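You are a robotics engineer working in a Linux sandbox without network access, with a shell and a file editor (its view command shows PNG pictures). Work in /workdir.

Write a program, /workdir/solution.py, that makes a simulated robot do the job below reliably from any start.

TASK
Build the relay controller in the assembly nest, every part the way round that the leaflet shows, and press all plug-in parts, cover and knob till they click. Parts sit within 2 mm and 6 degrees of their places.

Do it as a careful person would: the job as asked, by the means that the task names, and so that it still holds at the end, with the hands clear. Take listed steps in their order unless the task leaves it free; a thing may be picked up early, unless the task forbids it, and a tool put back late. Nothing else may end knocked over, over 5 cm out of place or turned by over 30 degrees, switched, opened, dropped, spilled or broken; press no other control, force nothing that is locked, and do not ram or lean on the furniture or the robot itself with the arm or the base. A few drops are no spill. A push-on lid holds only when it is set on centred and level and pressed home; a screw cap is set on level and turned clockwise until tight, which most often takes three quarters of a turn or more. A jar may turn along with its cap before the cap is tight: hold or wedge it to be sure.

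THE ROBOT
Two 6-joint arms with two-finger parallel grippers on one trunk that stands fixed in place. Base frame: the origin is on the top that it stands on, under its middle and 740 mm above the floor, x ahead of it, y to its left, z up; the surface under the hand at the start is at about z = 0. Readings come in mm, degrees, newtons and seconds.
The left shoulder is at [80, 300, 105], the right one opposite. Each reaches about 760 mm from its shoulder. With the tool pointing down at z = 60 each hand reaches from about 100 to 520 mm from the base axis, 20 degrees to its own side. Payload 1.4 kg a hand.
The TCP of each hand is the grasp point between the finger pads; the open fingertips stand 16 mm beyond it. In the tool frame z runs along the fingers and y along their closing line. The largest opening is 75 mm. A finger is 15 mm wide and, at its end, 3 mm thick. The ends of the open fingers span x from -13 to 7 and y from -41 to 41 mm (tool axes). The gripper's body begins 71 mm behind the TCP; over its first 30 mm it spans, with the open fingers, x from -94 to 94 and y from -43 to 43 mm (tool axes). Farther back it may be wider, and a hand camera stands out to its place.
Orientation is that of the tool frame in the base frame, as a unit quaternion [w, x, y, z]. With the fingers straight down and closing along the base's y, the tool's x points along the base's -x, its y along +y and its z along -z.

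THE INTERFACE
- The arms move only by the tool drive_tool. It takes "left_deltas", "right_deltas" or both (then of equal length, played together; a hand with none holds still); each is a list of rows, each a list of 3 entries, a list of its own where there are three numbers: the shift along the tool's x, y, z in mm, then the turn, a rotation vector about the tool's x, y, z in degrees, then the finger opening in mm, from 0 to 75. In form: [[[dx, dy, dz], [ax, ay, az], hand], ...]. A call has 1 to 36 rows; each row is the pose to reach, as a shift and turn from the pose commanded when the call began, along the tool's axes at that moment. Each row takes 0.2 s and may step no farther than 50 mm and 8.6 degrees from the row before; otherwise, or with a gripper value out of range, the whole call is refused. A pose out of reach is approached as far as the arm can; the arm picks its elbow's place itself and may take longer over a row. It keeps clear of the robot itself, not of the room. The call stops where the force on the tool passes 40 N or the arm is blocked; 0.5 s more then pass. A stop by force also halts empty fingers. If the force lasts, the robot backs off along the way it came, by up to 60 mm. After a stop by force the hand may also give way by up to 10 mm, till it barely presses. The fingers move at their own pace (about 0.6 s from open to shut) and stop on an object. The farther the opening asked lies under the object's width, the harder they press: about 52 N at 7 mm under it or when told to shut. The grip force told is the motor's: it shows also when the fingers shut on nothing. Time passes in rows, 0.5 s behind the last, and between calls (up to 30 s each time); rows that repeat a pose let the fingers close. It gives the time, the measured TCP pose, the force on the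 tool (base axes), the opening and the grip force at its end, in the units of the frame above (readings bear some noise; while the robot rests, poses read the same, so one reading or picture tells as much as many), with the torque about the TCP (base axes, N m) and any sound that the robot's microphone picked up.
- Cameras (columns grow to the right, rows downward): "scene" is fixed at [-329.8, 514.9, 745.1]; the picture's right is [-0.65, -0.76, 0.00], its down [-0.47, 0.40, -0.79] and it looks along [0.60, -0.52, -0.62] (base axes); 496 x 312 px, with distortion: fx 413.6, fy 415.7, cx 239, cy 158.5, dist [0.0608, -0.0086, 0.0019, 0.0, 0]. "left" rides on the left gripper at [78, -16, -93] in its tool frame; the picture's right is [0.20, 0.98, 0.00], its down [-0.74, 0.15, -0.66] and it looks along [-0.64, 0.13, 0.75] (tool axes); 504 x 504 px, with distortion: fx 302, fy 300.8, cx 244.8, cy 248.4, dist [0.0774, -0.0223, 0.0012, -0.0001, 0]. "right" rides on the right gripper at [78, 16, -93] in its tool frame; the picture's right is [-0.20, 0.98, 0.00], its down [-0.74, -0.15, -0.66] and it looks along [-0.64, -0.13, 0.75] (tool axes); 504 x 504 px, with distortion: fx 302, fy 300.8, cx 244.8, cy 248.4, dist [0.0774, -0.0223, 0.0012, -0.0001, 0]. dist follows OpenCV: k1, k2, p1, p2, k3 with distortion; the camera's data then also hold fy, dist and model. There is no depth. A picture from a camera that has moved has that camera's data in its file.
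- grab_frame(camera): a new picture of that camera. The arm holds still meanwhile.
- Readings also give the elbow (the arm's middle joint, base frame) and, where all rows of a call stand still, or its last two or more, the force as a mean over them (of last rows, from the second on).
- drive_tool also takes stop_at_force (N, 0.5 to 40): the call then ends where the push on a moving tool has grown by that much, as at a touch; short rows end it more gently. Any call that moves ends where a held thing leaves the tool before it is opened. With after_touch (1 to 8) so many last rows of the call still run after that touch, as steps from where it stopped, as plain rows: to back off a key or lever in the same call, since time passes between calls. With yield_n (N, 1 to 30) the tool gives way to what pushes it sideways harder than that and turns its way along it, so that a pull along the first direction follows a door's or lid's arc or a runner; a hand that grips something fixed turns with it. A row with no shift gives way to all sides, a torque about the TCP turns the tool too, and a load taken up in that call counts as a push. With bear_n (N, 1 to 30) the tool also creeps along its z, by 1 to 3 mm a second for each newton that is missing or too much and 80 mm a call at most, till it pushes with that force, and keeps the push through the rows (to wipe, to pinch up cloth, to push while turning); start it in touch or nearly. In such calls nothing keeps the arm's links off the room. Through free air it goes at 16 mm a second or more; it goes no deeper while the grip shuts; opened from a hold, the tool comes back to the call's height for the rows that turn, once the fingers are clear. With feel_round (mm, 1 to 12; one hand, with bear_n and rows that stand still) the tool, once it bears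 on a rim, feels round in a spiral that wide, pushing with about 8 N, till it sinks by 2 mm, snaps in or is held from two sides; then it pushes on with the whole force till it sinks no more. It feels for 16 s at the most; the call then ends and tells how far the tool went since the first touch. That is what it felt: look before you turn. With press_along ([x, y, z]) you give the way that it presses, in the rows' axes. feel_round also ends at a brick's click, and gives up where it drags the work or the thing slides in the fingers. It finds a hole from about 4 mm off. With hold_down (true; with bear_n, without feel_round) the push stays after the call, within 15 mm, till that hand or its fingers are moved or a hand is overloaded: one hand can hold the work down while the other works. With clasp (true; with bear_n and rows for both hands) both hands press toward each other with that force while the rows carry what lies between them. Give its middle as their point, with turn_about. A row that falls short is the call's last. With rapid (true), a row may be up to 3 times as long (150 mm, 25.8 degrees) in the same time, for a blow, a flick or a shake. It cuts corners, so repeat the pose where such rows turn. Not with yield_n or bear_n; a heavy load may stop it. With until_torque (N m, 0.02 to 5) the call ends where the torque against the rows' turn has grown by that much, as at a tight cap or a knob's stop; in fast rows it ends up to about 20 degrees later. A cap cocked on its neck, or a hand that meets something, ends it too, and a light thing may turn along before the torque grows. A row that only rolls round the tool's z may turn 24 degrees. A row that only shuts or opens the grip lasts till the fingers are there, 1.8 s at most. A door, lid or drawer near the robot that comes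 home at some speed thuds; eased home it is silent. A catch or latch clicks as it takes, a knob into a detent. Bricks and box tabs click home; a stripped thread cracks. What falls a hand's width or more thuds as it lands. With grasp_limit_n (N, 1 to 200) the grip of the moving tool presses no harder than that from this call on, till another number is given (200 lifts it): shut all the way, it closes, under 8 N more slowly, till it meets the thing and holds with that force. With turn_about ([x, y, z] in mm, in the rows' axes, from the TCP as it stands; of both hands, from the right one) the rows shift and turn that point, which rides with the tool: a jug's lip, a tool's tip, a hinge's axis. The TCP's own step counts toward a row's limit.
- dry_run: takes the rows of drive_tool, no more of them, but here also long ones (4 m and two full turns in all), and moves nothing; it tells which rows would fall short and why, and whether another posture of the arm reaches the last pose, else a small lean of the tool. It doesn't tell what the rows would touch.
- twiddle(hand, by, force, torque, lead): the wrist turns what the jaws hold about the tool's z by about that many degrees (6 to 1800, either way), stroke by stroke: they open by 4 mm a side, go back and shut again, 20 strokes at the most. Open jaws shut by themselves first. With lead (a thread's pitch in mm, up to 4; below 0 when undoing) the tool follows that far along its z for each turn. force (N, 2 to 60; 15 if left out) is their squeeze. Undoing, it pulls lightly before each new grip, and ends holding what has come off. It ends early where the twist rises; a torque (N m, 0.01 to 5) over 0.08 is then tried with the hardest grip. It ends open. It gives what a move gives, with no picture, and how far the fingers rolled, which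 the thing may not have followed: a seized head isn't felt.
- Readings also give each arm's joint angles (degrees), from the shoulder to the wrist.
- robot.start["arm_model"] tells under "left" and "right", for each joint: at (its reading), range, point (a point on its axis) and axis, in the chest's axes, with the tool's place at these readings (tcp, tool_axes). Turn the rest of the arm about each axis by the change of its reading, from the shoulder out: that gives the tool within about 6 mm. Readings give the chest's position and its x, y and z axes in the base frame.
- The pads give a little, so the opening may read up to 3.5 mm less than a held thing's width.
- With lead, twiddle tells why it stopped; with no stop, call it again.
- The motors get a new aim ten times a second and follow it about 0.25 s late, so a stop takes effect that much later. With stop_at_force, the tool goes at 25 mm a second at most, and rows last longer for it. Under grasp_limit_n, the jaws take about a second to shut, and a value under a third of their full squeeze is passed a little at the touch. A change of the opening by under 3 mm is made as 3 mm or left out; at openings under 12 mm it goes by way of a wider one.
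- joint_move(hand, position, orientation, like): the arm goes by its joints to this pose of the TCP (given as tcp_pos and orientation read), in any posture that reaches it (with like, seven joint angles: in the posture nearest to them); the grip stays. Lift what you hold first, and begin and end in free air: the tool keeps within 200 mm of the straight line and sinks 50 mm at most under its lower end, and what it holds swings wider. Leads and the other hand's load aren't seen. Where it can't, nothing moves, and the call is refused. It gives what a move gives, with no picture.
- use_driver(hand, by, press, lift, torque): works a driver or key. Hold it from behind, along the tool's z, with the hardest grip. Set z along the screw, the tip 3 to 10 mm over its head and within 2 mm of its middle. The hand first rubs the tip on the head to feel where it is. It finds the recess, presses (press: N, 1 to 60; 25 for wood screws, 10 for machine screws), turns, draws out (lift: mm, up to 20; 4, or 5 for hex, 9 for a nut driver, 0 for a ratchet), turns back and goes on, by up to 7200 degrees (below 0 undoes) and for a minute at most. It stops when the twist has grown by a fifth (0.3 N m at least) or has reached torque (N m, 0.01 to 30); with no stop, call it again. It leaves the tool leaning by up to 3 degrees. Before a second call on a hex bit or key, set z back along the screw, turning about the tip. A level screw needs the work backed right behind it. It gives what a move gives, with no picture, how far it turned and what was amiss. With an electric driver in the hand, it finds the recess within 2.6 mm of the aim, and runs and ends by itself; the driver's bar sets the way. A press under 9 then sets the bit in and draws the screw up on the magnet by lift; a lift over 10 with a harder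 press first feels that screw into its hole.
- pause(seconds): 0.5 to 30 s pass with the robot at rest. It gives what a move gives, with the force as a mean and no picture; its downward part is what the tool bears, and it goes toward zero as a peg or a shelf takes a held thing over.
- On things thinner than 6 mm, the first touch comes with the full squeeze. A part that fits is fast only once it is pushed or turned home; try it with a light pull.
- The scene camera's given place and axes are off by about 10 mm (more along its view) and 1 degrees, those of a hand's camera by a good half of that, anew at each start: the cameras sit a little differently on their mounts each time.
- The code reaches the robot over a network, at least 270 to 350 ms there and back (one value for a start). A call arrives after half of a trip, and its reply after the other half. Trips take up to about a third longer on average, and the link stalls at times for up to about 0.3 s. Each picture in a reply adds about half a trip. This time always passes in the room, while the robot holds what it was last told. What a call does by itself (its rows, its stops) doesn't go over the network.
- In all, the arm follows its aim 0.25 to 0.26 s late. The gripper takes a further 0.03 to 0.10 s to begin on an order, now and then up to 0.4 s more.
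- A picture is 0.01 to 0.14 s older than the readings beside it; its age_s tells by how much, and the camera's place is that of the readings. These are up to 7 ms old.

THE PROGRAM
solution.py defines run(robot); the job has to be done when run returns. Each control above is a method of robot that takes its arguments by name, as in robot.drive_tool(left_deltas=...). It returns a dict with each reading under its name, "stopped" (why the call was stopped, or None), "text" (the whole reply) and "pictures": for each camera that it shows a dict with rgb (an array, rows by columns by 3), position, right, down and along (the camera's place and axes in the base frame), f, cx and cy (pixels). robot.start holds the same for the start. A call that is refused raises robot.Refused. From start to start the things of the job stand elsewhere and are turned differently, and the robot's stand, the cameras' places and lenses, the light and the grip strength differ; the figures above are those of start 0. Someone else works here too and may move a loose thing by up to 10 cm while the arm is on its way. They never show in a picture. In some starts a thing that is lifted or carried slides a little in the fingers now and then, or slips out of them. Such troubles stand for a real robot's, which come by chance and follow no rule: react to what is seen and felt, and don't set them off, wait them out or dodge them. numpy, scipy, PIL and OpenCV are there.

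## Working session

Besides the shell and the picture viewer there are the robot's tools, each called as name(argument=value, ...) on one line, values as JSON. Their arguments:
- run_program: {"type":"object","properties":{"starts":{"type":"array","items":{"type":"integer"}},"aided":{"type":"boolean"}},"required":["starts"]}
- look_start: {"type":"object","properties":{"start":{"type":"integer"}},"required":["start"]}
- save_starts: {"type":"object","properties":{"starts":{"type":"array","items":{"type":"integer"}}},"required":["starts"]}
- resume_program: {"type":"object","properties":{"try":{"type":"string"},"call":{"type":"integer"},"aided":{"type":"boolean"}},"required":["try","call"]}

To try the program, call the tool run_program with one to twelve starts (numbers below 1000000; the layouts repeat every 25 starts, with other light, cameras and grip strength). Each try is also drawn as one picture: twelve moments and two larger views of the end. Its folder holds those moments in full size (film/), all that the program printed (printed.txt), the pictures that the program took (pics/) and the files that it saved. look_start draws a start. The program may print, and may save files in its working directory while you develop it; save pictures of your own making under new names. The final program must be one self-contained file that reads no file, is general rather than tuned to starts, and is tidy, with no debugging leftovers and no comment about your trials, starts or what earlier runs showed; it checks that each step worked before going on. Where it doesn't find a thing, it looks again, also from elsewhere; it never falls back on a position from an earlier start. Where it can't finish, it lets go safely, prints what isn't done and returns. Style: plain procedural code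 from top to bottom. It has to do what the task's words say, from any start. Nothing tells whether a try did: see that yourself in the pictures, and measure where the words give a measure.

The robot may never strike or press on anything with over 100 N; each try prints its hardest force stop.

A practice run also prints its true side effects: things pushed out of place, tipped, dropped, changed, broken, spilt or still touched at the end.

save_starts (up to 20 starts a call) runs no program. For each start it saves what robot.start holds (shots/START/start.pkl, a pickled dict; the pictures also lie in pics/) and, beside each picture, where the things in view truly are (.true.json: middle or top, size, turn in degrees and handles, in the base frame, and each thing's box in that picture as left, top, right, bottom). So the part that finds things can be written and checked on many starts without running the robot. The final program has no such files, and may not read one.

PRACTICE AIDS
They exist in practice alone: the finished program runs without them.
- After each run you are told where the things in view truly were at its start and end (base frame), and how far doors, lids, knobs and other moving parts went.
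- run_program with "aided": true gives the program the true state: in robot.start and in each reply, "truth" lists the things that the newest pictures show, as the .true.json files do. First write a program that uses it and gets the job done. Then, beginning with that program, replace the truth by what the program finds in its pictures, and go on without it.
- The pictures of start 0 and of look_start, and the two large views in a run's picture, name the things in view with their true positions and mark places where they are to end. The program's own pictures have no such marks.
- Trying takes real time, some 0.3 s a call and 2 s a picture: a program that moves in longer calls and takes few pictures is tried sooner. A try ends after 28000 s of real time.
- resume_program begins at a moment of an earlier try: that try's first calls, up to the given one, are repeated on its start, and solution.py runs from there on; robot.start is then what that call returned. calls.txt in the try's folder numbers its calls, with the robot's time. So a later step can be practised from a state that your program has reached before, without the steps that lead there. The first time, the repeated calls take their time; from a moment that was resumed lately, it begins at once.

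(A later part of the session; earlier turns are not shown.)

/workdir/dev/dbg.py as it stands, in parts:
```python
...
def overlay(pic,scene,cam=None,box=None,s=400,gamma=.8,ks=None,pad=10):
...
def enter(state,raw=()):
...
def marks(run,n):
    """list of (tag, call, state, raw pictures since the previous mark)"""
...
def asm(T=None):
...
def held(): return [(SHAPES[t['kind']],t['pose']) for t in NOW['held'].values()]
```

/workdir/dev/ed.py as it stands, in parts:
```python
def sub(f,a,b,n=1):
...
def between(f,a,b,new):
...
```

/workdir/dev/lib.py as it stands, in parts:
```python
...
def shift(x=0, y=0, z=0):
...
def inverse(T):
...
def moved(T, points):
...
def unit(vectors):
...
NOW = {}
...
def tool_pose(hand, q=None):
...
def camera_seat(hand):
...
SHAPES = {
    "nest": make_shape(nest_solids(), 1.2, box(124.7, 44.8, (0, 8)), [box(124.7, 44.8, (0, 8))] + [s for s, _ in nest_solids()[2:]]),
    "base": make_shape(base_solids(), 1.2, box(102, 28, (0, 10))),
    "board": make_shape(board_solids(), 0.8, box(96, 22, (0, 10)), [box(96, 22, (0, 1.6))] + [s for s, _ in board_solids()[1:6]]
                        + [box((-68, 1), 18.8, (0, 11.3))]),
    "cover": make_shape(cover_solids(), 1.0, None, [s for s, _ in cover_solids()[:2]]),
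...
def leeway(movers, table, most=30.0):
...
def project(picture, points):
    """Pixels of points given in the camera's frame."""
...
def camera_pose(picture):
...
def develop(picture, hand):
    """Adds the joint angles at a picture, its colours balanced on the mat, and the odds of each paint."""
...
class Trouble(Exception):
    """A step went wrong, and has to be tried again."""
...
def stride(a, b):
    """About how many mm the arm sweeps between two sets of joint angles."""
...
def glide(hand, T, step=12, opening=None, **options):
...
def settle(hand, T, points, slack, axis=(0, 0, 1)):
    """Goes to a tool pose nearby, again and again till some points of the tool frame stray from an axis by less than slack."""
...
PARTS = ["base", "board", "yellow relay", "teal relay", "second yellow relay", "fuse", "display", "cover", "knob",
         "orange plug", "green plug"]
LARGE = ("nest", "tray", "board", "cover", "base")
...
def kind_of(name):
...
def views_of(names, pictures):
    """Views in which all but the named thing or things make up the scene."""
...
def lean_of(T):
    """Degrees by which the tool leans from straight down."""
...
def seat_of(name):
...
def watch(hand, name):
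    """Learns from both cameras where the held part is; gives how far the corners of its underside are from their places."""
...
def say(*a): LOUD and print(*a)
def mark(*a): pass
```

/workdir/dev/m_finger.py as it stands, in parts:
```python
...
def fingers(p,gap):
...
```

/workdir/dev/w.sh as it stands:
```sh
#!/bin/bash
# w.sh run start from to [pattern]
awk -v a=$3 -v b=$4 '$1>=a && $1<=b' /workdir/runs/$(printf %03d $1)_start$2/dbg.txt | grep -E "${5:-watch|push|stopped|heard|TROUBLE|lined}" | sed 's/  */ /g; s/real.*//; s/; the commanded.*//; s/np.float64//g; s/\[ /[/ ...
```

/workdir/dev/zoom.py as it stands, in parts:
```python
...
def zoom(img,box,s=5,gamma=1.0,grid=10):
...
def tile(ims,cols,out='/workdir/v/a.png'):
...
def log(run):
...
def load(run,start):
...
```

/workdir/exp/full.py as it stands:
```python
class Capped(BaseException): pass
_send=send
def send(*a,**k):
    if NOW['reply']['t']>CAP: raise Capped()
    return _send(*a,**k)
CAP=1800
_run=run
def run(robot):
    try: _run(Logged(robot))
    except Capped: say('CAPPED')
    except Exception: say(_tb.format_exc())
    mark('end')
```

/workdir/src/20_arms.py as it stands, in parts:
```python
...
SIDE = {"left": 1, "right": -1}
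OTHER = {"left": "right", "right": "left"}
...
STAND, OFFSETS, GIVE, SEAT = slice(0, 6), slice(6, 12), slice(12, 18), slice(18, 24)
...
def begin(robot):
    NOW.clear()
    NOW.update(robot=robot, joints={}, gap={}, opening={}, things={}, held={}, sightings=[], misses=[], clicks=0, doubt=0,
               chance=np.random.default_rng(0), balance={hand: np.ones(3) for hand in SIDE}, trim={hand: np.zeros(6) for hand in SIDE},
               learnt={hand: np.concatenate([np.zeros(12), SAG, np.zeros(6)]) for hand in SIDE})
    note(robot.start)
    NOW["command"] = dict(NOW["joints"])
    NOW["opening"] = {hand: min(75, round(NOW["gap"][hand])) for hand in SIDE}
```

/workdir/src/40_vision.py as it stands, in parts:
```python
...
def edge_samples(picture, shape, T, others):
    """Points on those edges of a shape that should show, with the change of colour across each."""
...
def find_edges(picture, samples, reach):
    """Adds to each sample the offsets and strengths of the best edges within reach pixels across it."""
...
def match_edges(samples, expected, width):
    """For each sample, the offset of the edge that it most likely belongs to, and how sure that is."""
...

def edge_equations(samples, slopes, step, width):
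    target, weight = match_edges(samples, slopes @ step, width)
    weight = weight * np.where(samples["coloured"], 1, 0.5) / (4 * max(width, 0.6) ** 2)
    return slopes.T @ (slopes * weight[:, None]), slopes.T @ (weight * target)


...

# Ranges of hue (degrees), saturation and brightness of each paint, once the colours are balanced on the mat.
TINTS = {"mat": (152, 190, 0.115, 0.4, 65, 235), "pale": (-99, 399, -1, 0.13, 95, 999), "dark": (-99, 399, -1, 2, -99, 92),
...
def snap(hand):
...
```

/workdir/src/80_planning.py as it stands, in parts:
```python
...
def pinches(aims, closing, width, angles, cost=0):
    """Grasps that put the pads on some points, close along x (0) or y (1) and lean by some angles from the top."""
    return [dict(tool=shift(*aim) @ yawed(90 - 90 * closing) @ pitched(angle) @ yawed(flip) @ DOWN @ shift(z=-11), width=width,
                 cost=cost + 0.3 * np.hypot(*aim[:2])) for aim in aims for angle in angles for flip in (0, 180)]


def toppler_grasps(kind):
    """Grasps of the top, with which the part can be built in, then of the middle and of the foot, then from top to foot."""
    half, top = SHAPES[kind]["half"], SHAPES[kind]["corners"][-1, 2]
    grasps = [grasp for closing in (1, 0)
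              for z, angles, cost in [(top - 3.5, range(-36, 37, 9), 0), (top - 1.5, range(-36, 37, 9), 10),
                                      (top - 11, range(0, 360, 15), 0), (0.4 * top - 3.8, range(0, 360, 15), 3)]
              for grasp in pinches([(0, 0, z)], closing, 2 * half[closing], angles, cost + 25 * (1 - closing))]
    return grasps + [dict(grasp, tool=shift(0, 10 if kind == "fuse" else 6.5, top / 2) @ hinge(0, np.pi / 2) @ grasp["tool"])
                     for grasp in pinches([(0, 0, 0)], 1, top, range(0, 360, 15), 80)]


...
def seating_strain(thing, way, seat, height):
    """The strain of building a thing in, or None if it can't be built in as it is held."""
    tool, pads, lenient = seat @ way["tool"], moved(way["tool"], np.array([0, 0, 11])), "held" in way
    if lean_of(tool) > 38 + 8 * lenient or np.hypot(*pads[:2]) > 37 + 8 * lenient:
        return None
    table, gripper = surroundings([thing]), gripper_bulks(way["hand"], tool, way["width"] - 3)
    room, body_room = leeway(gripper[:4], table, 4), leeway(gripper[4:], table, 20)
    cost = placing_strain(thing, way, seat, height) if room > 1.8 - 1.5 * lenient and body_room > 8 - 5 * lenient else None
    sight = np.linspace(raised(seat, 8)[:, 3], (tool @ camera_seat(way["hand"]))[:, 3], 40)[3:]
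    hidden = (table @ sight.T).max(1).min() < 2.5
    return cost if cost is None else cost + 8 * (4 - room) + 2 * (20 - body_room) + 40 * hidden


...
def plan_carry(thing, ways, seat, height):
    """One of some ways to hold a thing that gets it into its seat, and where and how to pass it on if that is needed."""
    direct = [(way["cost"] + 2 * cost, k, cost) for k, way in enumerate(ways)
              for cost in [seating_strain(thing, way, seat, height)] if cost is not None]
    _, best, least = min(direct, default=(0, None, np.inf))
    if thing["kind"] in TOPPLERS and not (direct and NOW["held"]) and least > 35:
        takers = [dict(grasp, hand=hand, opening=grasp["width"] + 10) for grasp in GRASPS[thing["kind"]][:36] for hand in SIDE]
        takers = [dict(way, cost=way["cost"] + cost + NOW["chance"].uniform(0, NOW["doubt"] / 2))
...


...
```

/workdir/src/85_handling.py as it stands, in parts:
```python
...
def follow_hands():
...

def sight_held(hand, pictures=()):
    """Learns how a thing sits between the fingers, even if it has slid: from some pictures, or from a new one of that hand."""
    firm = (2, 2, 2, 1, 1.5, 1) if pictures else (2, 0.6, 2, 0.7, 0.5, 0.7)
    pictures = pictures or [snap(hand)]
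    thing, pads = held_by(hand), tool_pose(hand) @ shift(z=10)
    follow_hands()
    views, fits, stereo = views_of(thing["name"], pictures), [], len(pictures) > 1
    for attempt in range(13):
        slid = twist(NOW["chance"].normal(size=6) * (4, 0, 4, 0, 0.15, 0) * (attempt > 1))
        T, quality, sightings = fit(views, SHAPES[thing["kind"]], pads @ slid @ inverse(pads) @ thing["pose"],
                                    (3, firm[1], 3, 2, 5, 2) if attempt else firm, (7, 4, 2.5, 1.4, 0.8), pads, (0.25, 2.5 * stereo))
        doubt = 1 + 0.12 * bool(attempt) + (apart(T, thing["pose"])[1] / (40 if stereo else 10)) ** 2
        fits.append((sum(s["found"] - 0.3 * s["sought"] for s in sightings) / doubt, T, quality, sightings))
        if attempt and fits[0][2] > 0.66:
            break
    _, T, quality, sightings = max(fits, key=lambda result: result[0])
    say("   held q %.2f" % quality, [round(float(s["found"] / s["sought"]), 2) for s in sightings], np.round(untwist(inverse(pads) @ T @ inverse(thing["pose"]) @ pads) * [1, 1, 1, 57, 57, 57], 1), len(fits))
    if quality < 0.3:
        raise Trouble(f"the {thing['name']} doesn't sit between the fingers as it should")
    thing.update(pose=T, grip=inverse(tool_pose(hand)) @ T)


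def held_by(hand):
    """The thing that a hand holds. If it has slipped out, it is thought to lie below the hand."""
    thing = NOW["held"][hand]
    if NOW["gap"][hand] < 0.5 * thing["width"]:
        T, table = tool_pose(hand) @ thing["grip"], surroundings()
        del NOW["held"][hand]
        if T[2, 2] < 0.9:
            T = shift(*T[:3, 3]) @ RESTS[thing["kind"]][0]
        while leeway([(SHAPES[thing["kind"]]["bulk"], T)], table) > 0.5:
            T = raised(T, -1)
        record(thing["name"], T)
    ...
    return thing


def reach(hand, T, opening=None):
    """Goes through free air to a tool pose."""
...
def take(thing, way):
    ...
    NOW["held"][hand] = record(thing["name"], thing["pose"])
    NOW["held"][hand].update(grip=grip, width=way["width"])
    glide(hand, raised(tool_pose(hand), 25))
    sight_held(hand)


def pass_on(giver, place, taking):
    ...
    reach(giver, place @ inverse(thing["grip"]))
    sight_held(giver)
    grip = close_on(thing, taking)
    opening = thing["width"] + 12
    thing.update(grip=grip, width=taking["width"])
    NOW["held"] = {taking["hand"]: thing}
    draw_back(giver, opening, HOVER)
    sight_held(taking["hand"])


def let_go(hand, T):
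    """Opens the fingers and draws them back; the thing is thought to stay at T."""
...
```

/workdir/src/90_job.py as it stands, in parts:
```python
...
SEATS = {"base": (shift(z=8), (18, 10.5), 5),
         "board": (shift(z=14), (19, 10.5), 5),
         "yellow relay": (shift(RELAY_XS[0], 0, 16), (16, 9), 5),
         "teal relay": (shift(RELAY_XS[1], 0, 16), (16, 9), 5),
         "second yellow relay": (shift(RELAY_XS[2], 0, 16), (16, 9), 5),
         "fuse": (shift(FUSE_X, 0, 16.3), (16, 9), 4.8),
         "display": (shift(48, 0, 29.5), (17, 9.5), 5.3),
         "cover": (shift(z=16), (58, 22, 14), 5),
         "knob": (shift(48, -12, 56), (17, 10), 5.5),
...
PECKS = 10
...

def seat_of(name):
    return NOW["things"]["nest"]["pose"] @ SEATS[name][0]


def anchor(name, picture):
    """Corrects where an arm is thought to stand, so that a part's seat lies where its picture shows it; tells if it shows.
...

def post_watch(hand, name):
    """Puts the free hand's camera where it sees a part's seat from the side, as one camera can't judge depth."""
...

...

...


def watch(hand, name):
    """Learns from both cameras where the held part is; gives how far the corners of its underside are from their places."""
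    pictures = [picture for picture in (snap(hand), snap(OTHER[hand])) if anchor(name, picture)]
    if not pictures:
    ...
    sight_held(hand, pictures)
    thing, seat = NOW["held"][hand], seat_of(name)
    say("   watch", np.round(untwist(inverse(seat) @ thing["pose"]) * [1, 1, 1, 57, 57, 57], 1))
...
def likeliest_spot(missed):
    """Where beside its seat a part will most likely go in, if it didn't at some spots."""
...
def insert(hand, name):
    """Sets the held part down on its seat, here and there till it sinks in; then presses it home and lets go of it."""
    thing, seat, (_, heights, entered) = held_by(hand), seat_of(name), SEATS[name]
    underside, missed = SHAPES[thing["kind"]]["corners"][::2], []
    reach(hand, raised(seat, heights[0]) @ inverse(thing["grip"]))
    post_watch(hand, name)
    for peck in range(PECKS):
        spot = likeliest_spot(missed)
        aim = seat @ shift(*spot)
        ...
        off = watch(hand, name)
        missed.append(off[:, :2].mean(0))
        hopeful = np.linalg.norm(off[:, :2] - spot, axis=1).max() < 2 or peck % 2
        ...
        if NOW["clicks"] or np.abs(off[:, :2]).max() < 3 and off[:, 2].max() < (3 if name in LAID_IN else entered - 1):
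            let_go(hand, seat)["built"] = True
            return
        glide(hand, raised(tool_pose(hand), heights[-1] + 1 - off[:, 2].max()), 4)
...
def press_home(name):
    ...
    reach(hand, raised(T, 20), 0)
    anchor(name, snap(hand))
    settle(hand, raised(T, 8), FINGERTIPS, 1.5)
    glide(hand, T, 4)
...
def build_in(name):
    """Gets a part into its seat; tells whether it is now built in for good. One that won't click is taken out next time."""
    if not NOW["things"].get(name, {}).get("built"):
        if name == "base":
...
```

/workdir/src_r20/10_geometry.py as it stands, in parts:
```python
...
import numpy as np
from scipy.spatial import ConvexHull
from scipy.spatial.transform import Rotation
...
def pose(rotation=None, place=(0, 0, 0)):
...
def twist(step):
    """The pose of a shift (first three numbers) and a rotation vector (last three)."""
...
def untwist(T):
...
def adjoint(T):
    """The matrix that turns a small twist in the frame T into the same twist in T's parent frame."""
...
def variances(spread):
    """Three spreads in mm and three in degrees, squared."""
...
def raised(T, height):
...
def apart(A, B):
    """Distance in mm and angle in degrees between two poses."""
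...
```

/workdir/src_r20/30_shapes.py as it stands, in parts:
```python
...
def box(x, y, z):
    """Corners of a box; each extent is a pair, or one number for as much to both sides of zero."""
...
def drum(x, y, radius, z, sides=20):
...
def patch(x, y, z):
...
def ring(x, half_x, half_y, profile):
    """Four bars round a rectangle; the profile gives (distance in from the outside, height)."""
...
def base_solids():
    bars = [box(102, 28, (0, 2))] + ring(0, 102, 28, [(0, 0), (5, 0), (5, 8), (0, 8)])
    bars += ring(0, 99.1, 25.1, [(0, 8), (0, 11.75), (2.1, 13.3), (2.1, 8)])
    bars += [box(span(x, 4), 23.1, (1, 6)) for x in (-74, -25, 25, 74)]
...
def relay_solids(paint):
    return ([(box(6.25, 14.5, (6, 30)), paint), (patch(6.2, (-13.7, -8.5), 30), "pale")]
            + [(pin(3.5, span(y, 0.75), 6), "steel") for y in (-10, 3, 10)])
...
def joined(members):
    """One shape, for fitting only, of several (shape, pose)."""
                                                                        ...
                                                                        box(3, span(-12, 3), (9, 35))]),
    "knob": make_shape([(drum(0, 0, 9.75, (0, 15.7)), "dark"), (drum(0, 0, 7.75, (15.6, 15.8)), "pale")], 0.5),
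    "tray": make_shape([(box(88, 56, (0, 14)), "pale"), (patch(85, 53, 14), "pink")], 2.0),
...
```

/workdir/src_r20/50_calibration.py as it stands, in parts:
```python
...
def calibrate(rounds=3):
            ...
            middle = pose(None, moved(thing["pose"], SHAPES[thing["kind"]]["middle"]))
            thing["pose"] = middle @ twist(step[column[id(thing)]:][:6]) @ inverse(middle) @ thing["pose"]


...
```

```bash
cd /workdir/dev; python - <<'E'
from dbg import *
M=marks(21,203)
ims=[]
for c0 in (380,513,606):
    k=next(i for i,m in enumerate(M) if m[1]>=c0 and m[0].startswith('lined'))
    tag,c,st,_=M[k]; raw=M[k+1][3][:2]
    P=enter(st,raw); hand=list(NOW['held'])[0]; name=NOW['held'][hand]['name']
    NOW['joints'],NOW['gap']=raw[0][2],raw[0][3]; P=[develop(p,h) for p,h,_,_ in raw]
    lib.snap=lambda h:[p for p in P if p['hand']==h][0]
    off=watch(hand,name); print(tag,c,hand,off.mean(0),lean_of(tool_pose(hand)),(inverse(seat_of(name))@tool_pose(hand)@camera_seat(hand))[:3,3],(inverse(seat_of(name))@tool_pose(hand)@shift(z=16))[:3,3])
    for p in P:
        u=project(p,moved(inverse(camera_pose(p)),seat_of(name)[:3,3]+(0,0,15))); r=int(45*302/np.linalg.norm(camera_pose(p)[:3,3]-seat_of(name)[:3,3]))
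        b=[u[0]-r,u[1]-r,u[0]+r,u[1]+r]; b=np.clip(b,0,504).astype(int)
        ims+=[zoom(p['rgb'],[int(v) for v in b],480/(2*r),.7,grid=0),overlay(p,held()+asm(),box=b,s=480,gamma=.7)]
tile(ims,4)
E
```

```text
lined teal relay 380 left [0.24 1.13 9.41] 17.64931216037501 [112.37  12.54 117.78] [-5.66  0.84 28.67]
lined teal relay 513 left [0.25 1.04 5.66] 19.43103122237886 [116.25  18.07 110.13] [-4.2   1.05 25.21]
lined second yellow relay 606 right [-1.79 -1.19  8.4 ] 36.84143349998369 [121.95 -10.64  65.08] [-7.22 -2.01 28.61]
```

View /workdir/v/a.png

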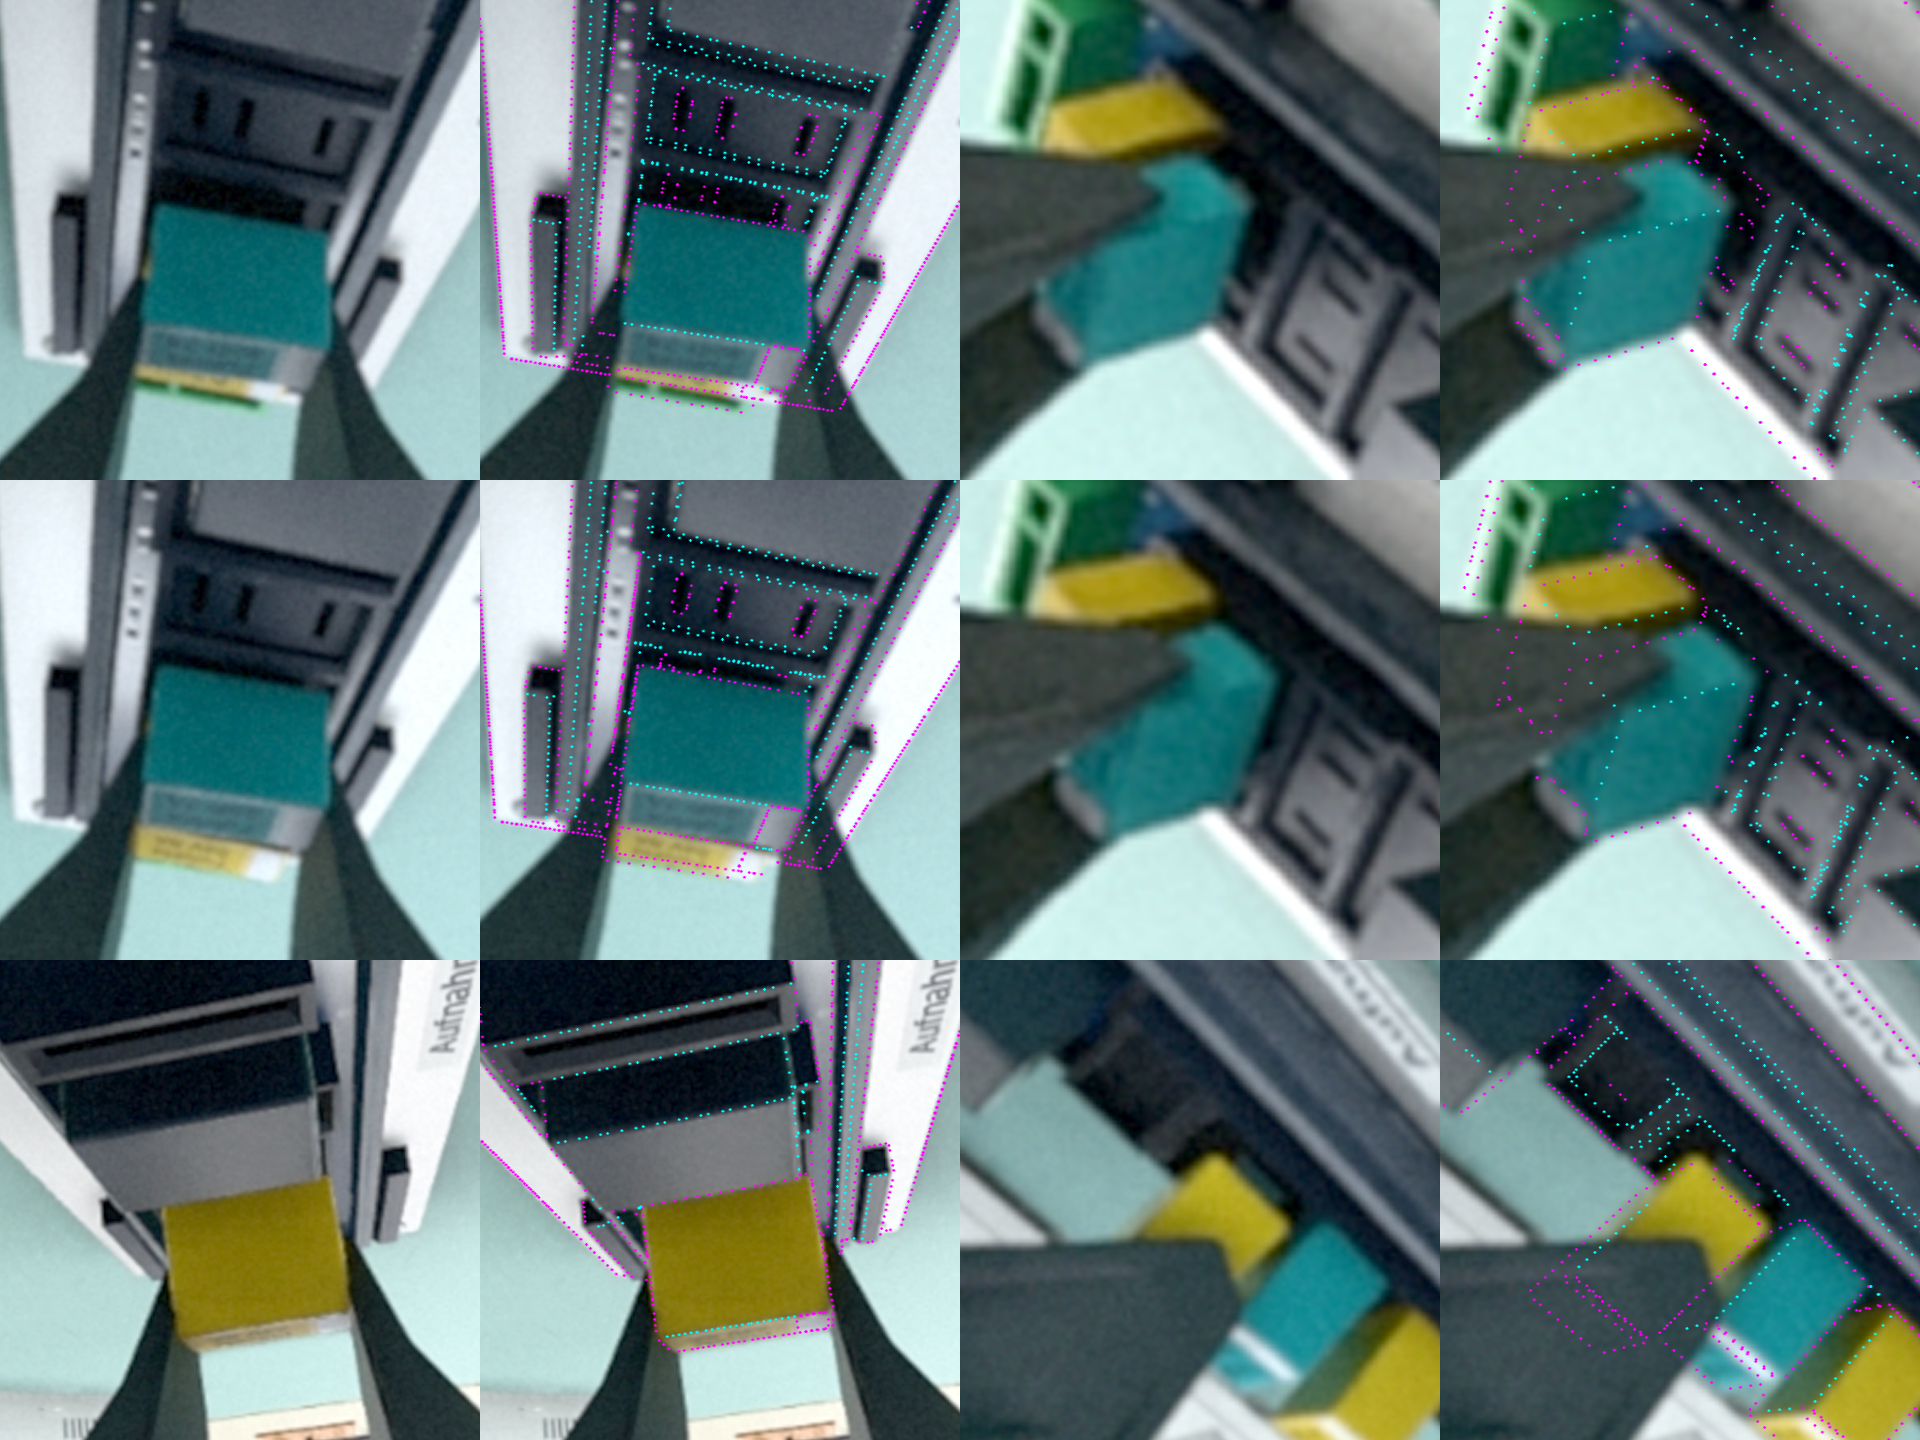

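```bash
cd /workdir/dev; ls ../runs/021_start203; ./w.sh 21 203 318 368 "hover|closed|held|carry|settled|move"; ./w.sh 21 203 542 566 "hover|closed|held|carry|settled|move"; cat t_sit.py; python t_sit.py 21 203 2>&1 | tail -30
```

```text
calls.txt
dbg.txt
film
film.png
log.pkl
pics
printed.txt
solution.py
 320 614 carry teal relay None None
 320 614 move teal relay ('left', (85.72953483684603), array([414.53, 75.7 , 6.25])) False
 323 632 hover q 0.60 [2.9 -1.2 1.6 0.1 0.2 0.3]
 324 634 settled 0 [0.21 0.2 -0.71]
 327 638 closed [-0.4 -0.6 0.4 -0.1 0.2 0. ] 28.5 30.05
 329 639 held q 0.69 [0.69] [-4.5 -0.5 6.2 -0.3 0.3 -0.1] 2
 331 648 held q 0.69 [0.69] [-1.3 0.6 1.3 -0.5 0.1 0.1] 2
 340 666 carry teal relay ('right', 67) 33
 346 686 hover q 0.58 [-2.6 -3.2 -1.3 0.4 0.1 -0.3]
 347 687 settled 0 [-0.38 1.13 0.76]
 350 692 closed [0.9 -0.3 -1.3 -0.1 0.1 0. ] 27.8 29.0
 352 693 held q 0.68 [0.68] [2.8 -1.2 -0. -0.3 -0.4 0.6] 2
 352 693 carry teal relay ('right', 0) 27
 354 702 held q 0.80 [0.8] [-1.4 0.5 0.4 -0.1 -0.1 0.2] 2
 356 706 hover q 0.78 [2.2 0.1 4.2 0.2 0.5 0.4]
 359 710 settled 2 [0.37 -0.18 -0.27]
 363 714 closed [-0.6 2.4 0.1 -0.1 -0.1 -0.1] 28.1 29.0
 366 717 held q 0.76 [0.76] [-1.2 1.7 -1.8 0.1 0.5 -0. ] 2
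 366 717 carry teal relay ('left', 0) None
 366 717 ## held teal relay 
 545 958 carry second yellow relay ('left', 33) 72
 547 965 hover q 0.84 [1.5 0.3 1.4 0.2 0.1 -0.7]
 548 966 settled 0 [0.1 0.46 0.27]
 551 970 closed [0.9 0.8 -1. -0.1 -0.1 -0.1] 27.8 29.0
 553 972 held q 0.78 [0.78] [0. 0.2 1.9 -0.2 0. 0.3] 2
 553 972 carry second yellow relay ('left', 0) 62
 555 977 held q 0.79 [0.79] [-0.3 1. -0.8 -0.2 -0. 0.1] 2
 557 983 hover q 0.79 [1.6 -1.5 2.9 0.3 0.6 0.1]
 559 986 settled 1 [-0.35 -0.35 -1.42]
 562 989 closed [0.7 1.5 0.8 -0.1 -0. 0.2] 28.1 29.0
 565 992 held q 0.79 [0.79] [-0.6 -0.8 -1.2 0.1 0.2 -0.1] 2
 565 992 carry second yellow relay ('right', 0) None
 565 992 ## held second yellow relay 
from dbg import *
import sys
def sit(run,n,tags):
    M=marks(run,n)
    for i,(tag,c,st,raw) in enumerate(M):
        if tag in tags and M[i-1][0].startswith('held'):
            P=enter(st,raw)[-2:]
            nest=NOW['things']['nest']['pose']; out=[]
            views=[]
            for p in P:
                T,q,_=fit(views_of(['nest'],[p]),SHAPES['nest'],nest,(2.5,2.5,1.5,.5,.5,.7),(5,3,1.8,1.2,.8))
                L=NOW['learnt'][p['hand']]; L[STAND]=untwist(nest@inverse(T)@twist(L[STAND])); out.append('%.2f'%q)
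            for names in (['base'],[k for k in PARTS[1:] if NOW['things'].get(k,{}).get('built')]):
                if not names: continue
                shape=joined([(SHAPES[kind_of(e)],inverse(nest)@NOW['things'][e]['pose']) for e in names])
                best=max((fit(views_of(names,P),shape,nest@shift(0,0,abs(a)*1.7)@pitched(a),(1,1,2,1.5,1.5,.5),(5,3,1.8,1.2,.8),nest@shift(z=14),play=(.2,1)) for a in (-1.5,0,1.5)),key=lambda r:r[1])
                out.append('%s q%.2f %s'%(names[0],best[1],np.round(untwist(inverse(nest@shift(z=14))@best[0]@shift(z=14))*[1,1,1,57,57,57],1)))
            print(n,c,tag[6:],*out)
for n in sys.argv[2:]: sit(int(sys.argv[1]),int(n),['lined board','lined yellow relay','lined teal relay','lined fuse','lined display','lined cover'])
203 151 board 0.88 0.71 base q0.76 [ 0.1 -0.6  1.2 -1.  -0.2  0.1]
203 287 yellow relay 0.88 0.83 base q0.75 [-0.5 -0.6  0.6 -0.3  0.3 -0.1] board q0.48 [-0.2 -1.2  1.  -4.1  0.2 -0.1]
203 380 teal relay 0.88 0.78 base q0.77 [ 0.2 -0.6  1.3 -0.1  0.1 -0.1] board q0.45 [ 0.1 -0.5  0.4 -0.2 -0.1 -0.1]
203 715 fuse 0.87 0.82 base q0.74 [ 0.7 -0.6  0.2 -0.9  0.6  0.1] board q0.53 [-0.6 -0.2  0.3 -0.8 -0.1 -0. ]
203 764 display 0.87 0.82 base q0.77 [ 1.2 -1.   0.7 -0.   0.5 -0. ] board q0.48 [ 0.6 -0.6  0.8 -0.9 -0.5  0.1]
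```

```bash
cd /workdir/dev; cat > t_depth.py <<'E'
from dbg import *
import glob,collections
R=collections.defaultdict(list)
for run in map(int,sys.argv[1:]):
  for d in sorted(glob.glob(f'/workdir/runs/{run:03d}_start*')):
    f=open(d+'/log.pkl','rb'); prev=None
    while True:
        try: n,k,r=pickle.load(f)
        except EOFError: break
        if n!='mark': continue
        if k['tag'].startswith('lined') and prev and prev[0].startswith('held'):
            NOW.update(r); h=list(r['held'])[0]; th=r['held'][h]; a=prev[1]['held'][h]['grip']; b=th['grip']; m=SHAPES[th['kind']]['middle']
            s=unit(moved(b,m)-camera_seat(h)[:3,3]); dd=moved(b,m)-moved(a,m)
            pads=moved(inverse(b),np.array([0,0,11.]))
            R[th['kind']].append((d[-3:],h[0],dd@s,np.linalg.norm(dd-s*(dd@s)),pads))
        prev=(k['tag'],r)
for k,v in R.items():
    x=np.array([e[2] for e in v]); print(k,'mean %.1f sd %.1f'%(x.mean(),x.std()),' '.join('%s%s:%.1f'%e[:3] for e in v))
E
python t_depth.py 20 21
```

```text
base mean 1.1 sd 1.0 101l:0.8 102l:1.0 111r:0.7 115l:1.0 120r:3.5 122r:1.4 200l:1.0 202l:-0.6 203l:1.3 209r:0.3 215l:0.2 222r:2.4
board mean 1.9 sd 1.4 101l:0.7 102l:0.2 111l:0.9 115l:2.3 120l:1.4 122l:3.7 200l:2.6 202l:0.6 203l:2.6 209r:1.3 215l:5.1 222l:0.9
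yellow relay mean -2.2 sd 1.1 101l:-2.6 101l:-3.2 111l:-2.2 111l:-1.5 115l:-1.7 115l:-1.1 120r:-2.4 120l:-0.9 122l:-1.3 122l:-1.3 200l:-1.2 200r:-3.7 202l:-1.7 202l:-1.3 203l:-2.7 203r:-2.7 209r:-3.2 209r:-2.0 215l:-1.3 215l:-5.9 222l:-1.6 222r:-2.9
teal relay mean -2.8 sd 2.2 101l:-2.4 111l:-1.4 115l:-1.8 120r:-2.3 122l:-0.8 200r:-3.1 202r:-8.9 203l:-4.4 209r:-1.9 215l:-1.4 222l:-1.9
fuse mean -0.7 sd 1.9 101l:-0.2 111l:-2.6 115l:1.5 120r:-0.6 122l:3.7 200r:-0.6 202l:-0.3 203l:-3.3 209r:-2.1 215l:-2.9 222l:-0.7
display mean -0.4 sd 1.1 101r:0.4 101r:1.4 111r:-0.9 115l:-1.5 120l:-0.5 122r:-0.4 200r:-2.7 202l:1.3 203l:-0.7 215r:-0.5 222r:0.2
cover mean 1.4 sd 1.3 101l:1.5 111l:-0.4 115l:1.5 120l:1.9 122l:0.4 200l:1.1 202l:1.4 202l:4.8 215l:1.8 222l:0.0
knob mean -1.7 sd 0.8 101l:-1.8 111r:-2.9 115r:-2.5 120r:-2.4 122r:-1.7 200r:-0.2 202l:-1.3 222l:-0.9
orange plug mean -0.6 sd 3.7 111r:-3.1 115l:8.0 120l:-3.7 122l:-1.2 200l:-1.5 202l:-2.6 222l:-0.1
green plug mean -0.9 sd 1.6 111l:-0.5 120l:-0.3 200r:-3.9 202l:-0.9 222l:1.1
```

```bash
cd /workdir/dev; python - <<'E'
from dbg import *
import glob
for d in sorted(glob.glob('/workdir/runs/02[01]_start*')):
    f=open(d+'/log.pkl','rb'); out=[]
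    while True:
        try: n,k,r=pickle.load(f)
        except EOFError: break
        if n=='mark' and k['tag'].startswith('held') and r['things'].get('board',{}).get('built'):
            t=r['things']; v=(inverse(t['nest']['pose'])@t['board']['pose'])[:3,3]-(0,0,14); out.append('%.1f,%.1f'%tuple(v[:2]))
    print(d[-3:],' '.join(out))
E
```

```text
101 -0.0,0.0 1.6,-1.3 2.1,-1.2 2.0,-1.1 2.3,-1.2 2.3,-1.2 1.9,-1.0 1.8,-0.9
102 
111 -0.1,0.2 -0.1,0.2 0.0,0.0 0.2,-0.3 0.2,-0.2 0.2,-0.2 -0.5,-0.5 -0.8,-0.2 -0.9,-0.2
115 0.0,0.0 -0.0,0.1 0.2,-0.1 0.1,-0.1 -0.2,0.0 -0.2,0.0 -0.2,0.2 -0.4,0.2
120 0.1,0.1 0.0,0.0 -0.0,-0.2 0.2,-0.0 0.6,0.4 0.5,0.2 0.4,0.0 0.7,0.1 0.6,0.3
122 -0.2,0.0 -0.1,0.2 -0.1,0.2 -0.2,0.1 -0.1,-0.1 -0.1,0.0 0.0,0.1 0.0,0.2
200 0.1,0.2 0.3,0.2 0.3,0.2 0.1,0.4 0.1,0.4 0.0,0.4 0.1,0.5 0.1,0.5 0.2,0.7
202 -0.2,0.1 -0.3,0.1 0.1,0.3 -0.1,0.2 -0.2,0.2 -0.1,-0.2 -0.1,-0.3 0.1,-0.4 0.0,-0.5 0.0,-0.7
203 0.3,0.5 0.2,0.5 0.2,0.6 -0.1,0.4 0.0,0.4
209 0.4,0.1 0.8,0.1 0.8,0.3 0.9,0.6
215 -0.2,-0.2 0.0,0.2 0.2,0.1 1.5,-1.2 1.2,-1.1 1.2,-1.1
222 -0.2,0.6 -0.2,0.7 -0.6,1.2 -0.4,0.5 -0.4,0.5 -0.5,0.5 -0.3,0.8 -0.2,0.8 -0.4,0.6
```

```bash
cd /workdir; cp -r src src_r21; cd dev; cat t_seq.py; python - <<'E'
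from ed import *
between('40_vision.py','def edge_equations(','# Ranges of hue','''def edge_term(view, shape, frame, local, width, play, signs=(1,)):
    """What a view, a (picture, camera pose, scene of other things), tells of a shape at frame @ local; None if it doesn't show.

    play is how far the shape may seem off in this view alone: mm in any direction, mm along the line of sight, and degrees.
    signs tell how each of the unknown twists of frame moves the shape in this view.
    """
    picture, camera, others = view
    back = inverse(camera)
    carrier = back @ frame
    samples = edge_samples(picture, shape, carrier @ local, [(s, back @ P) for s, P in others])
    if samples is None:
        return None
    find_edges(picture, samples, int(2.5 * width + 1))
    points = moved(local, samples["points"])
    seen = moved(carrier, points)
    pull = np.column_stack([samples["across"], -(samples["across"] * seen[:, :2]).sum(1) / seen[:, 2]])
    pull = pull * picture["f"] / seen[:, 2:] @ carrier[:3, :3]
    sight = np.append(unit(inverse(carrier)[:3, 3]), (0, 0, 0)) * play[1]
    return dict(picture=picture, seen=carrier, local=local, samples=samples, slopes=np.hstack([pull, np.cross(points, pull)]),
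                play=np.diag(variances([play[0]] * 3 + [play[2]] * 3)) + np.outer(sight, sight), mixing=np.kron(signs, np.eye(6)),
                step=np.zeros(6), before=np.zeros(6))


def best_step(terms, stiffness, state, width):
    """The step of the unknown twists, which now stand at state, that draws all terms' shapes best onto their edges."""
    for narrow in np.linspace(width, 0.55 * width, 5):
        matrix, vector = stiffness, -stiffness @ state
        for term in terms:
            slopes = term["slopes"]
            target, weight = match_edges(term["samples"], slopes @ term["step"], narrow)
            weight = weight * np.where(term["samples"]["coloured"], 1, 0.5) / (4 * max(narrow, 0.6) ** 2)
            term["matrix"], term["vector"] = slopes.T @ (slopes * weight[:, None]), slopes.T @ (weight * target)
            soften = np.linalg.inv(np.eye(6) + term["matrix"] @ term["play"])
            term["firm"], term["pull"] = soften @ term["matrix"], soften @ (term["vector"] + term["matrix"] @ term["before"])
            matrix, vector = matrix + term["mixing"].T @ term["firm"] @ term["mixing"], vector + term["mixing"].T @ term["pull"]
        step = np.linalg.solve(matrix, vector)
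        for term in terms:
            term["offset"] = term["play"] @ (term["pull"] - term["firm"] @ term["mixing"] @ step)
            term["step"] = term["mixing"] @ step + term["offset"] - term["before"]
    return step


def sighting_of(term):
    """What is kept of a term: its equations, and how many of the sought edge points were found."""
    found = match_edges(term["samples"], term["slopes"] @ term["step"], 0.6)[1][term["samples"]["coloured"]]
    return dict({key: term[key] for key in ("view", "seen", "local", "matrix", "vector")}, found=found.sum(), sought=len(found) + 3,
                hand=term["picture"]["hand"], joints=term["picture"]["joints"])


def share_found(sightings):
    return sum(s["found"] for s in sightings) / max(1, sum(s["sought"] for s in sightings))


def fit(views, shape, T, spread, widths=(4, 2, 1.2, 0.8), frame=None, play=(1, 0, 0.3)):
    """Draws a shape onto the edges in some views. spread tells how far T may be off, in mm and degrees along the axes of frame.

    Gives the pose, the share of the edges that were found, and a sighting for each view that shows the shape.
    """
    frame = pose(None, moved(T, shape["middle"])) if frame is None else frame
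    local, state, offsets = inverse(frame) @ T, np.zeros(6), np.zeros((len(views), 6))
    for width in widths:
        terms = [edge_term(view, shape, frame @ twist(state) @ twist(offset), local, width, play if len(views) > 1 else (0, 0, 0))
                 for view, offset in zip(views, offsets)]
        terms = [dict(term, view=k, before=offsets[k].copy()) for k, term in enumerate(terms) if term]
        if not terms:
            return T, 0.0, []
        state = untwist(twist(state) @ twist(best_step(terms, np.diag(1 / variances(spread)), state, width)))
        for term in terms:
            offsets[term["view"]] = term["offset"]
    sightings = [sighting_of(term) for term in terms]
    return frame @ twist(state) @ local, share_found(sightings), sightings


''')
sub('10_geometry.py','from scipy.spatial import ConvexHull','from scipy.linalg import block_diag\nfrom scipy.spatial import ConvexHull')
# models
sub('30_shapes.py','''[(0, 0), (5, 0), (5, 8), (0, 8)])
    bars += ring(0, 99.1, 25.1, [(0, 8), (0, 11.75), (2.1, 13.3), (2.1, 8)])''','''[(0, 0), (5, 0), (5, 8.7), (0, 8.7)])
    bars += ring(0, 99.1, 25.1, [(0, 8.7), (0, 12.45), (2.1, 14), (2.1, 8.7)])''')
sub('30_shapes.py','[(box(6.25, 14.5, (6, 30)), paint), (patch(6.2, (-13.7, -8.5), 30), "pale")]','[(box(6.1, 14.3, (6.1, 29.8)), paint), (patch(6.05, (-13.6, -8.4), 29.8), "pale")]')
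sub('30_shapes.py','[(drum(0, 0, 9.75, (0, 15.7)), "dark")','[(drum(0, 0, 9.65, (0, 15.7)), "dark")')
sub('90_job.py','"cover": (shift(z=16),','"cover": (shift(z=16.7),')
# built things follow the nest
sub('50_calibration.py','''            thing["pose"] = middle @ twist(step[column[id(thing)]:][:6]) @ inverse(middle) @ thing["pose"]
''','''            riders = [t for t in NOW["things"].values() if t["built"] and thing["name"] == "nest"]
            for each in [thing] + riders:
                each["pose"] = middle @ twist(step[column[id(thing)]:][:6]) @ inverse(middle) @ each["pose"]
''')
between('85_handling.py','def sight_held(','def held_by','''def sight_held(hand, pictures=()):
    """Learns how a thing sits between the fingers, even if it has slid: from some pictures, or from a new one of that hand.

    Tells whether the thing was seen there.
    """
    firm = (2, 2, 2, 1, 1.5, 1) if pictures else (2, 0.6, 2, 0.7, 0.5, 0.7)
    pictures = pictures or [snap(hand)]
    thing, pads = held_by(hand), tool_pose(hand) @ shift(z=10)
    follow_hands()
    views, fits, stereo = views_of(thing["name"], pictures), [], len(pictures) > 1
    for attempt in range(13):
        slid = twist(NOW["chance"].normal(size=6) * (4, 0, 4, 0, 0.15, 0) * (attempt > 2))
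        start = pads @ slid @ shift(z=-10) @ thing["first grip" if attempt % 3 == 2 else "grip"]
        T, quality, sightings = fit(views, SHAPES[thing["kind"]], start, (3, firm[1], 3, 2, 5, 2) if attempt else firm,
                                    (7, 4, 2.5, 1.4, 0.8), pads, (0.25, 2.5, 0.3))
        doubt = 1 + 0.12 * bool(attempt) + (apart(T, thing["pose"])[1] / (40 if stereo else 10)) ** 2
        fits.append((sum(s["found"] - 0.3 * s["sought"] for s in sightings) / doubt, T, quality, sightings))
        if attempt and fits[0][2] > 0.66:
            break
    _, T, quality, sightings = max(fits, key=lambda result: result[0])
    say("   held q %.2f" % quality, [round(float(s["found"] / s["sought"]), 2) for s in sightings], np.round(untwist(inverse(pads) @ T @ inverse(thing["pose"]) @ pads) * [1, 1, 1, 57, 57, 57], 1), len(fits))
    if quality > 0.3:
        thing.update(pose=T, grip=inverse(tool_pose(hand)) @ T)
    return quality > 0.3


def check_held(hand, pictures=()):
    if not sight_held(hand, pictures):
        raise Trouble(f"the {NOW['held'][hand]['name']} doesn't sit between the fingers as it should")


''')
sub('85_handling.py','''    NOW["held"][hand].update(grip=grip, width=way["width"])
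    glide(hand, raised(tool_pose(hand), 25))
    sight_held(hand)''','''    NOW["held"][hand].update({"grip": grip, "first grip": grip, "width": way["width"]})
    glide(hand, raised(tool_pose(hand), 25))
    check_held(hand)''')
sub('85_handling.py','''    sight_held(giver)
''','''    check_held(giver)
''')
sub('85_handling.py','''    thing.update(grip=grip, width=taking["width"])''','''    thing.update({"grip": grip, "first grip": grip, "width": taking["width"]})''')
sub('85_handling.py','''    sight_held(taking["hand"])''','''    check_held(taking["hand"])''')
between('90_job.py','def seat_of(name):','def post_watch','''def is_built(name):
    return name in NOW["things"] and NOW["things"][name]["built"]


def seat_of(name):
    """Where a part belongs, going by the part that takes it if that is built in."""
    holder = "base" if name in ("base", "board", "cover") else "board"
    if name == holder or not is_built(holder):
        return NOW["things"]["nest"]["pose"] @ SEATS[name][0]
    return NOW["things"][holder]["pose"] @ inverse(SEATS[holder][0]) @ SEATS[name][0]


def register(name, pictures):
    """Fits the assembly and the held part to some pictures at once; gives the share of the held part's edges that were found.

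    Unknown are five twists about the named part's seat: of each arm, of the housing in the nest, of the board in the
    housing, and of the part in the fingers.
    """
    things, seat, holder = NOW["things"], seat_of(name), next(iter(NOW["held"]), None)
    housing = [part for part in ("base", "cover") if is_built(part)]
    bodies = [(["nest"], (0, 0, 0, 0, 0), (0.3, 0.7, 0.1)), (housing, (0, 0, 1, 0, 0), (0.3, 0.7, 0.1)),
              ([part for part in PARTS if is_built(part) and part not in housing], (0, 0, 1, 1, 0), (0.2, 0.7, 0.1)),
              ([name] * bool(holder), (holder == "left", holder == "right", 0, 0, 1), (0.2, 1.2 if name in LARGE else 2.5, 0.2))]
    bodies = [(names, np.array(signs), play, joined([(SHAPES[kind_of(each)], inverse(things[names[0]]["pose"]) @ things[each]["pose"])
                                                     for each in names])) for names, signs, play in bodies if names]
    unsure = [min(1, 0.15 + 0.5 * (hand == holder) + stride(NOW["joints"][hand], NOW["registered"].get(hand, 0)) / 100) for hand in SIDE]
    pads = adjoint(inverse(seat) @ tool_pose(holder or "left") @ shift(z=10))
    state, offsets = np.zeros(30), {}
    for width in (7, 4, 2.5, 1.4, 0.8):
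        slide = np.diag(variances([0.4, 0.4, 0.02, 0.02, 0.02, 0.12])) * (1 if width < 3 else 0.02)
        doubts = block_diag(*[np.diag(variances([2.5, 2.5, 2, 0.5, 0.5, 0.6])) * share ** 2 for share in unsure], slide, slide,
                            pads @ np.diag(variances([2, 1, 2, 1, 1.5, 1])) @ pads.T)
        follow_hands()
        terms = []
        for picture, (names, signs, play, shape) in itertools.product(pictures, bodies):
            view, before = (picture["hand"], names[0]), offsets.get((picture["hand"], names[0]), np.zeros(6))
            term = edge_term(views_of(names, [picture])[0], shape, seat @ twist(before), inverse(seat) @ things[names[0]]["pose"],
                             width, play, signs - np.eye(5)[list(SIDE).index(picture["hand"])])
            terms += [dict(term, view=view, before=before)] if term else []
        step = best_step(terms, np.linalg.inv(doubts), state, width)
        state, offsets = state + step, {term["view"]: term["offset"] for term in terms}
        for k, hand in enumerate(SIDE):
            learnt = NOW["learnt"][hand]
            learnt[STAND] = untwist(seat @ twist(step[6 * k:][:6]) @ inverse(seat) @ twist(learnt[STAND]))
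        for names, signs, _, _ in bodies:
            for each in names:
                things[each]["pose"] = seat @ twist(signs @ step.reshape(5, 6)) @ inverse(seat) @ things[each]["pose"]
        if holder:
            things[name]["grip"] = inverse(tool_pose(holder)) @ things[name]["pose"]
    NOW["registered"] = {picture["hand"]: picture["joints"] for picture in pictures}
    sightings = [sighting_of(term) for term in terms]
    fixed = [s for s in sightings if not holder or s["view"][1] != name]
    say("   reg", " ".join("%s.%s %d/%d" % (s["view"][0][0], s["view"][1][:5], s["found"], s["sought"]) for s in sightings), *[np.round(v, 1) for v in state.reshape(5, 6)[:, :3]])
    if share_found(fixed) < 0.35 or sum(s["found"] for s in fixed) < 50:
        raise Trouble(f"the seat of the {name} isn't where it was")
    return share_found([s for s in sightings if holder and s["view"][1] == name])


''')
between('90_job.py','    pictures = [picture for picture in (snap(hand)','    thing, seat = NOW["held"][hand], seat_of','''    held_by(hand)
    pictures = [snap(hand), snap(OTHER[hand])]
    if register(name, pictures) < 0.6:
        check_held(hand, pictures)
        register(name, pictures)
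''')
sub('90_job.py','    anchor(name, snap(hand))\n','    register(name, [snap(hand)])\n')
sub('90_job.py','if not NOW["things"].get(name, {}).get("built"):','if not is_built(name):')
sub('20_arms.py','things={}, held={},','things={}, held={}, registered={},')
# the seat follows what is seen
between('90_job.py','    thing, seat, (_, heights, entered) = held_by','        missed.append','''    thing, (_, heights, entered) = held_by(hand), SEATS[name]
    underside, missed = SHAPES[thing["kind"]]["corners"][::2], []

    def tool_at(*offset):
        return seat_of(name) @ shift(*offset) @ inverse(thing["grip"])

    reach(hand, tool_at(0, 0, heights[0]))
    post_watch(hand, name)
    for peck in range(PECKS):
        spot = likeliest_spot(missed)
        for height in heights[-1 if peck else 0:]:
            watch(hand, name)
            settle(hand, tool_at(*spot, height), moved(thing["grip"], underside), 0.9 if height == heights[-1] else 2.5)
        say("aim", spot)
        mark("lined " + name)
        glide(hand, tool_at(*spot, -1.5), 3)
        off = watch(hand, name)
''')
sub('90_job.py','''            let_go(hand, seat)["built"] = True
''','''            say("final", name, watch(hand, name).mean(0))
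            mark("final " + name)
            let_go(hand, seat_of(name))["built"] = True
''')
# more room beside the fingers
sub('80_planning.py','leeway(gripper[:4], table, 4), leeway(gripper[4:], table, 20)','leeway(gripper[:4], table, 6), leeway(gripper[4:], table, 20)')
sub('80_planning.py','room > 1.8 - 1.5 * lenient','room > 1.8 - 0.8 * lenient')
sub('80_planning.py','8 * (4 - room) + 2 * (20 - body_room) + 40 * hidden','8 * (6 - room) + 2 * (20 - body_room) + 15 * hidden')
between('80_planning.py','    grasps = [grasp for closing in (1, 0)','    return grasps + [','''    grasps = pinches([(x, 0, top - 3.5) for x in (0, -2.5, 2.5)], 1, 2 * half[1], range(-36, 37, 9))
    grasps += pinches([(0, 0, top - 1.5)], 1, 2 * half[1], range(-36, 37, 9), 10)
    grasps += pinches([(0, 0, top - 3.5)], 0, 2 * half[0], range(-36, 37, 9), 25)
    grasps += [grasp for closing in (1, 0) for z, cost in [(top - 11, 0), (0.4 * top - 3.8, 3)]
               for grasp in pinches([(0, 0, z)], closing, 2 * half[closing], range(0, 360, 15), cost + 25 * (1 - closing))]
''')
sub('80_planning.py','GRASPS[thing["kind"]][:36]','GRASPS[thing["kind"]][:72]')
sub('80_planning.py','cost=cost + 0.3 * np.hypot(*aim[:2]))','cost=cost + 0.3 * np.hypot(*aim[:2]) + 4 * any(aim[:2]))')
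E
cd ..; ./build.sh exp/full.py; grep -n "anchor" src/*.py
```

```text
from dbg import *
import sys,lib,os
def seqs(run,n):
    M=marks(run,n)
    for i,(tag,c,st,raw) in enumerate(M):
        if tag.startswith('held'):
            raws=[];j=i+1
            while j<len(M):
                raws+=[(r,k==0 and j>i+1) for k,r in enumerate(M[j][3])]
                if not M[j][0].startswith('lined'): break
                j+=1
            yield tag[5:],c,st,raws
def play(name,st,raws,most=99):
    enter(st); hand=next(iter(NOW['held'])); out=[]
    for (a,peck),(b,_) in list(zip(raws[::2],raws[1::2]))[:most]:
        if a[1]!=hand or b[1]==hand: break
        P=[]
        for p,h,j,g in (a,b):
            NOW['joints'],NOW['gap']=dict(j),dict(g); P.append(develop(p,h))
        it=iter(P); lib.snap=lambda h:next(it); log=[]; lib.say=lambda *a:log.append(a); t=time.process_time()
        try: lib.watch(hand,name)
        except Trouble as e: print('  ',e); continue
        print('  *' if peck else '   ',' '.join(a[2][2:] for a in log if 'anchor' in a[0]) if os.environ.get('A') else '',*[np.round(x,2) if not isinstance(x,str) else x[8:] for x in log[-2]],log[-1][1],'%.1fs'%(time.process_time()-t))
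if __name__=='__main__':
  for n in sys.argv[2:]:
    for name,c,st,raws in seqs(int(sys.argv[1]),int(n)):
        if os.environ.get('K','') in name: print(n,c,name); play(name,st,raws,int(os.environ.get('N',99)))
src/50_calibration.py:37:            anchor = (thing["pose"] if thing else frames[-1]) @ inverse(sighting["local"])
src/50_calibration.py:38:            error = untwist(inverse(camera @ seen) @ anchor)
src/50_calibration.py:39:            into, from_camera = adjoint(inverse(anchor)), adjoint(inverse(seen))
```

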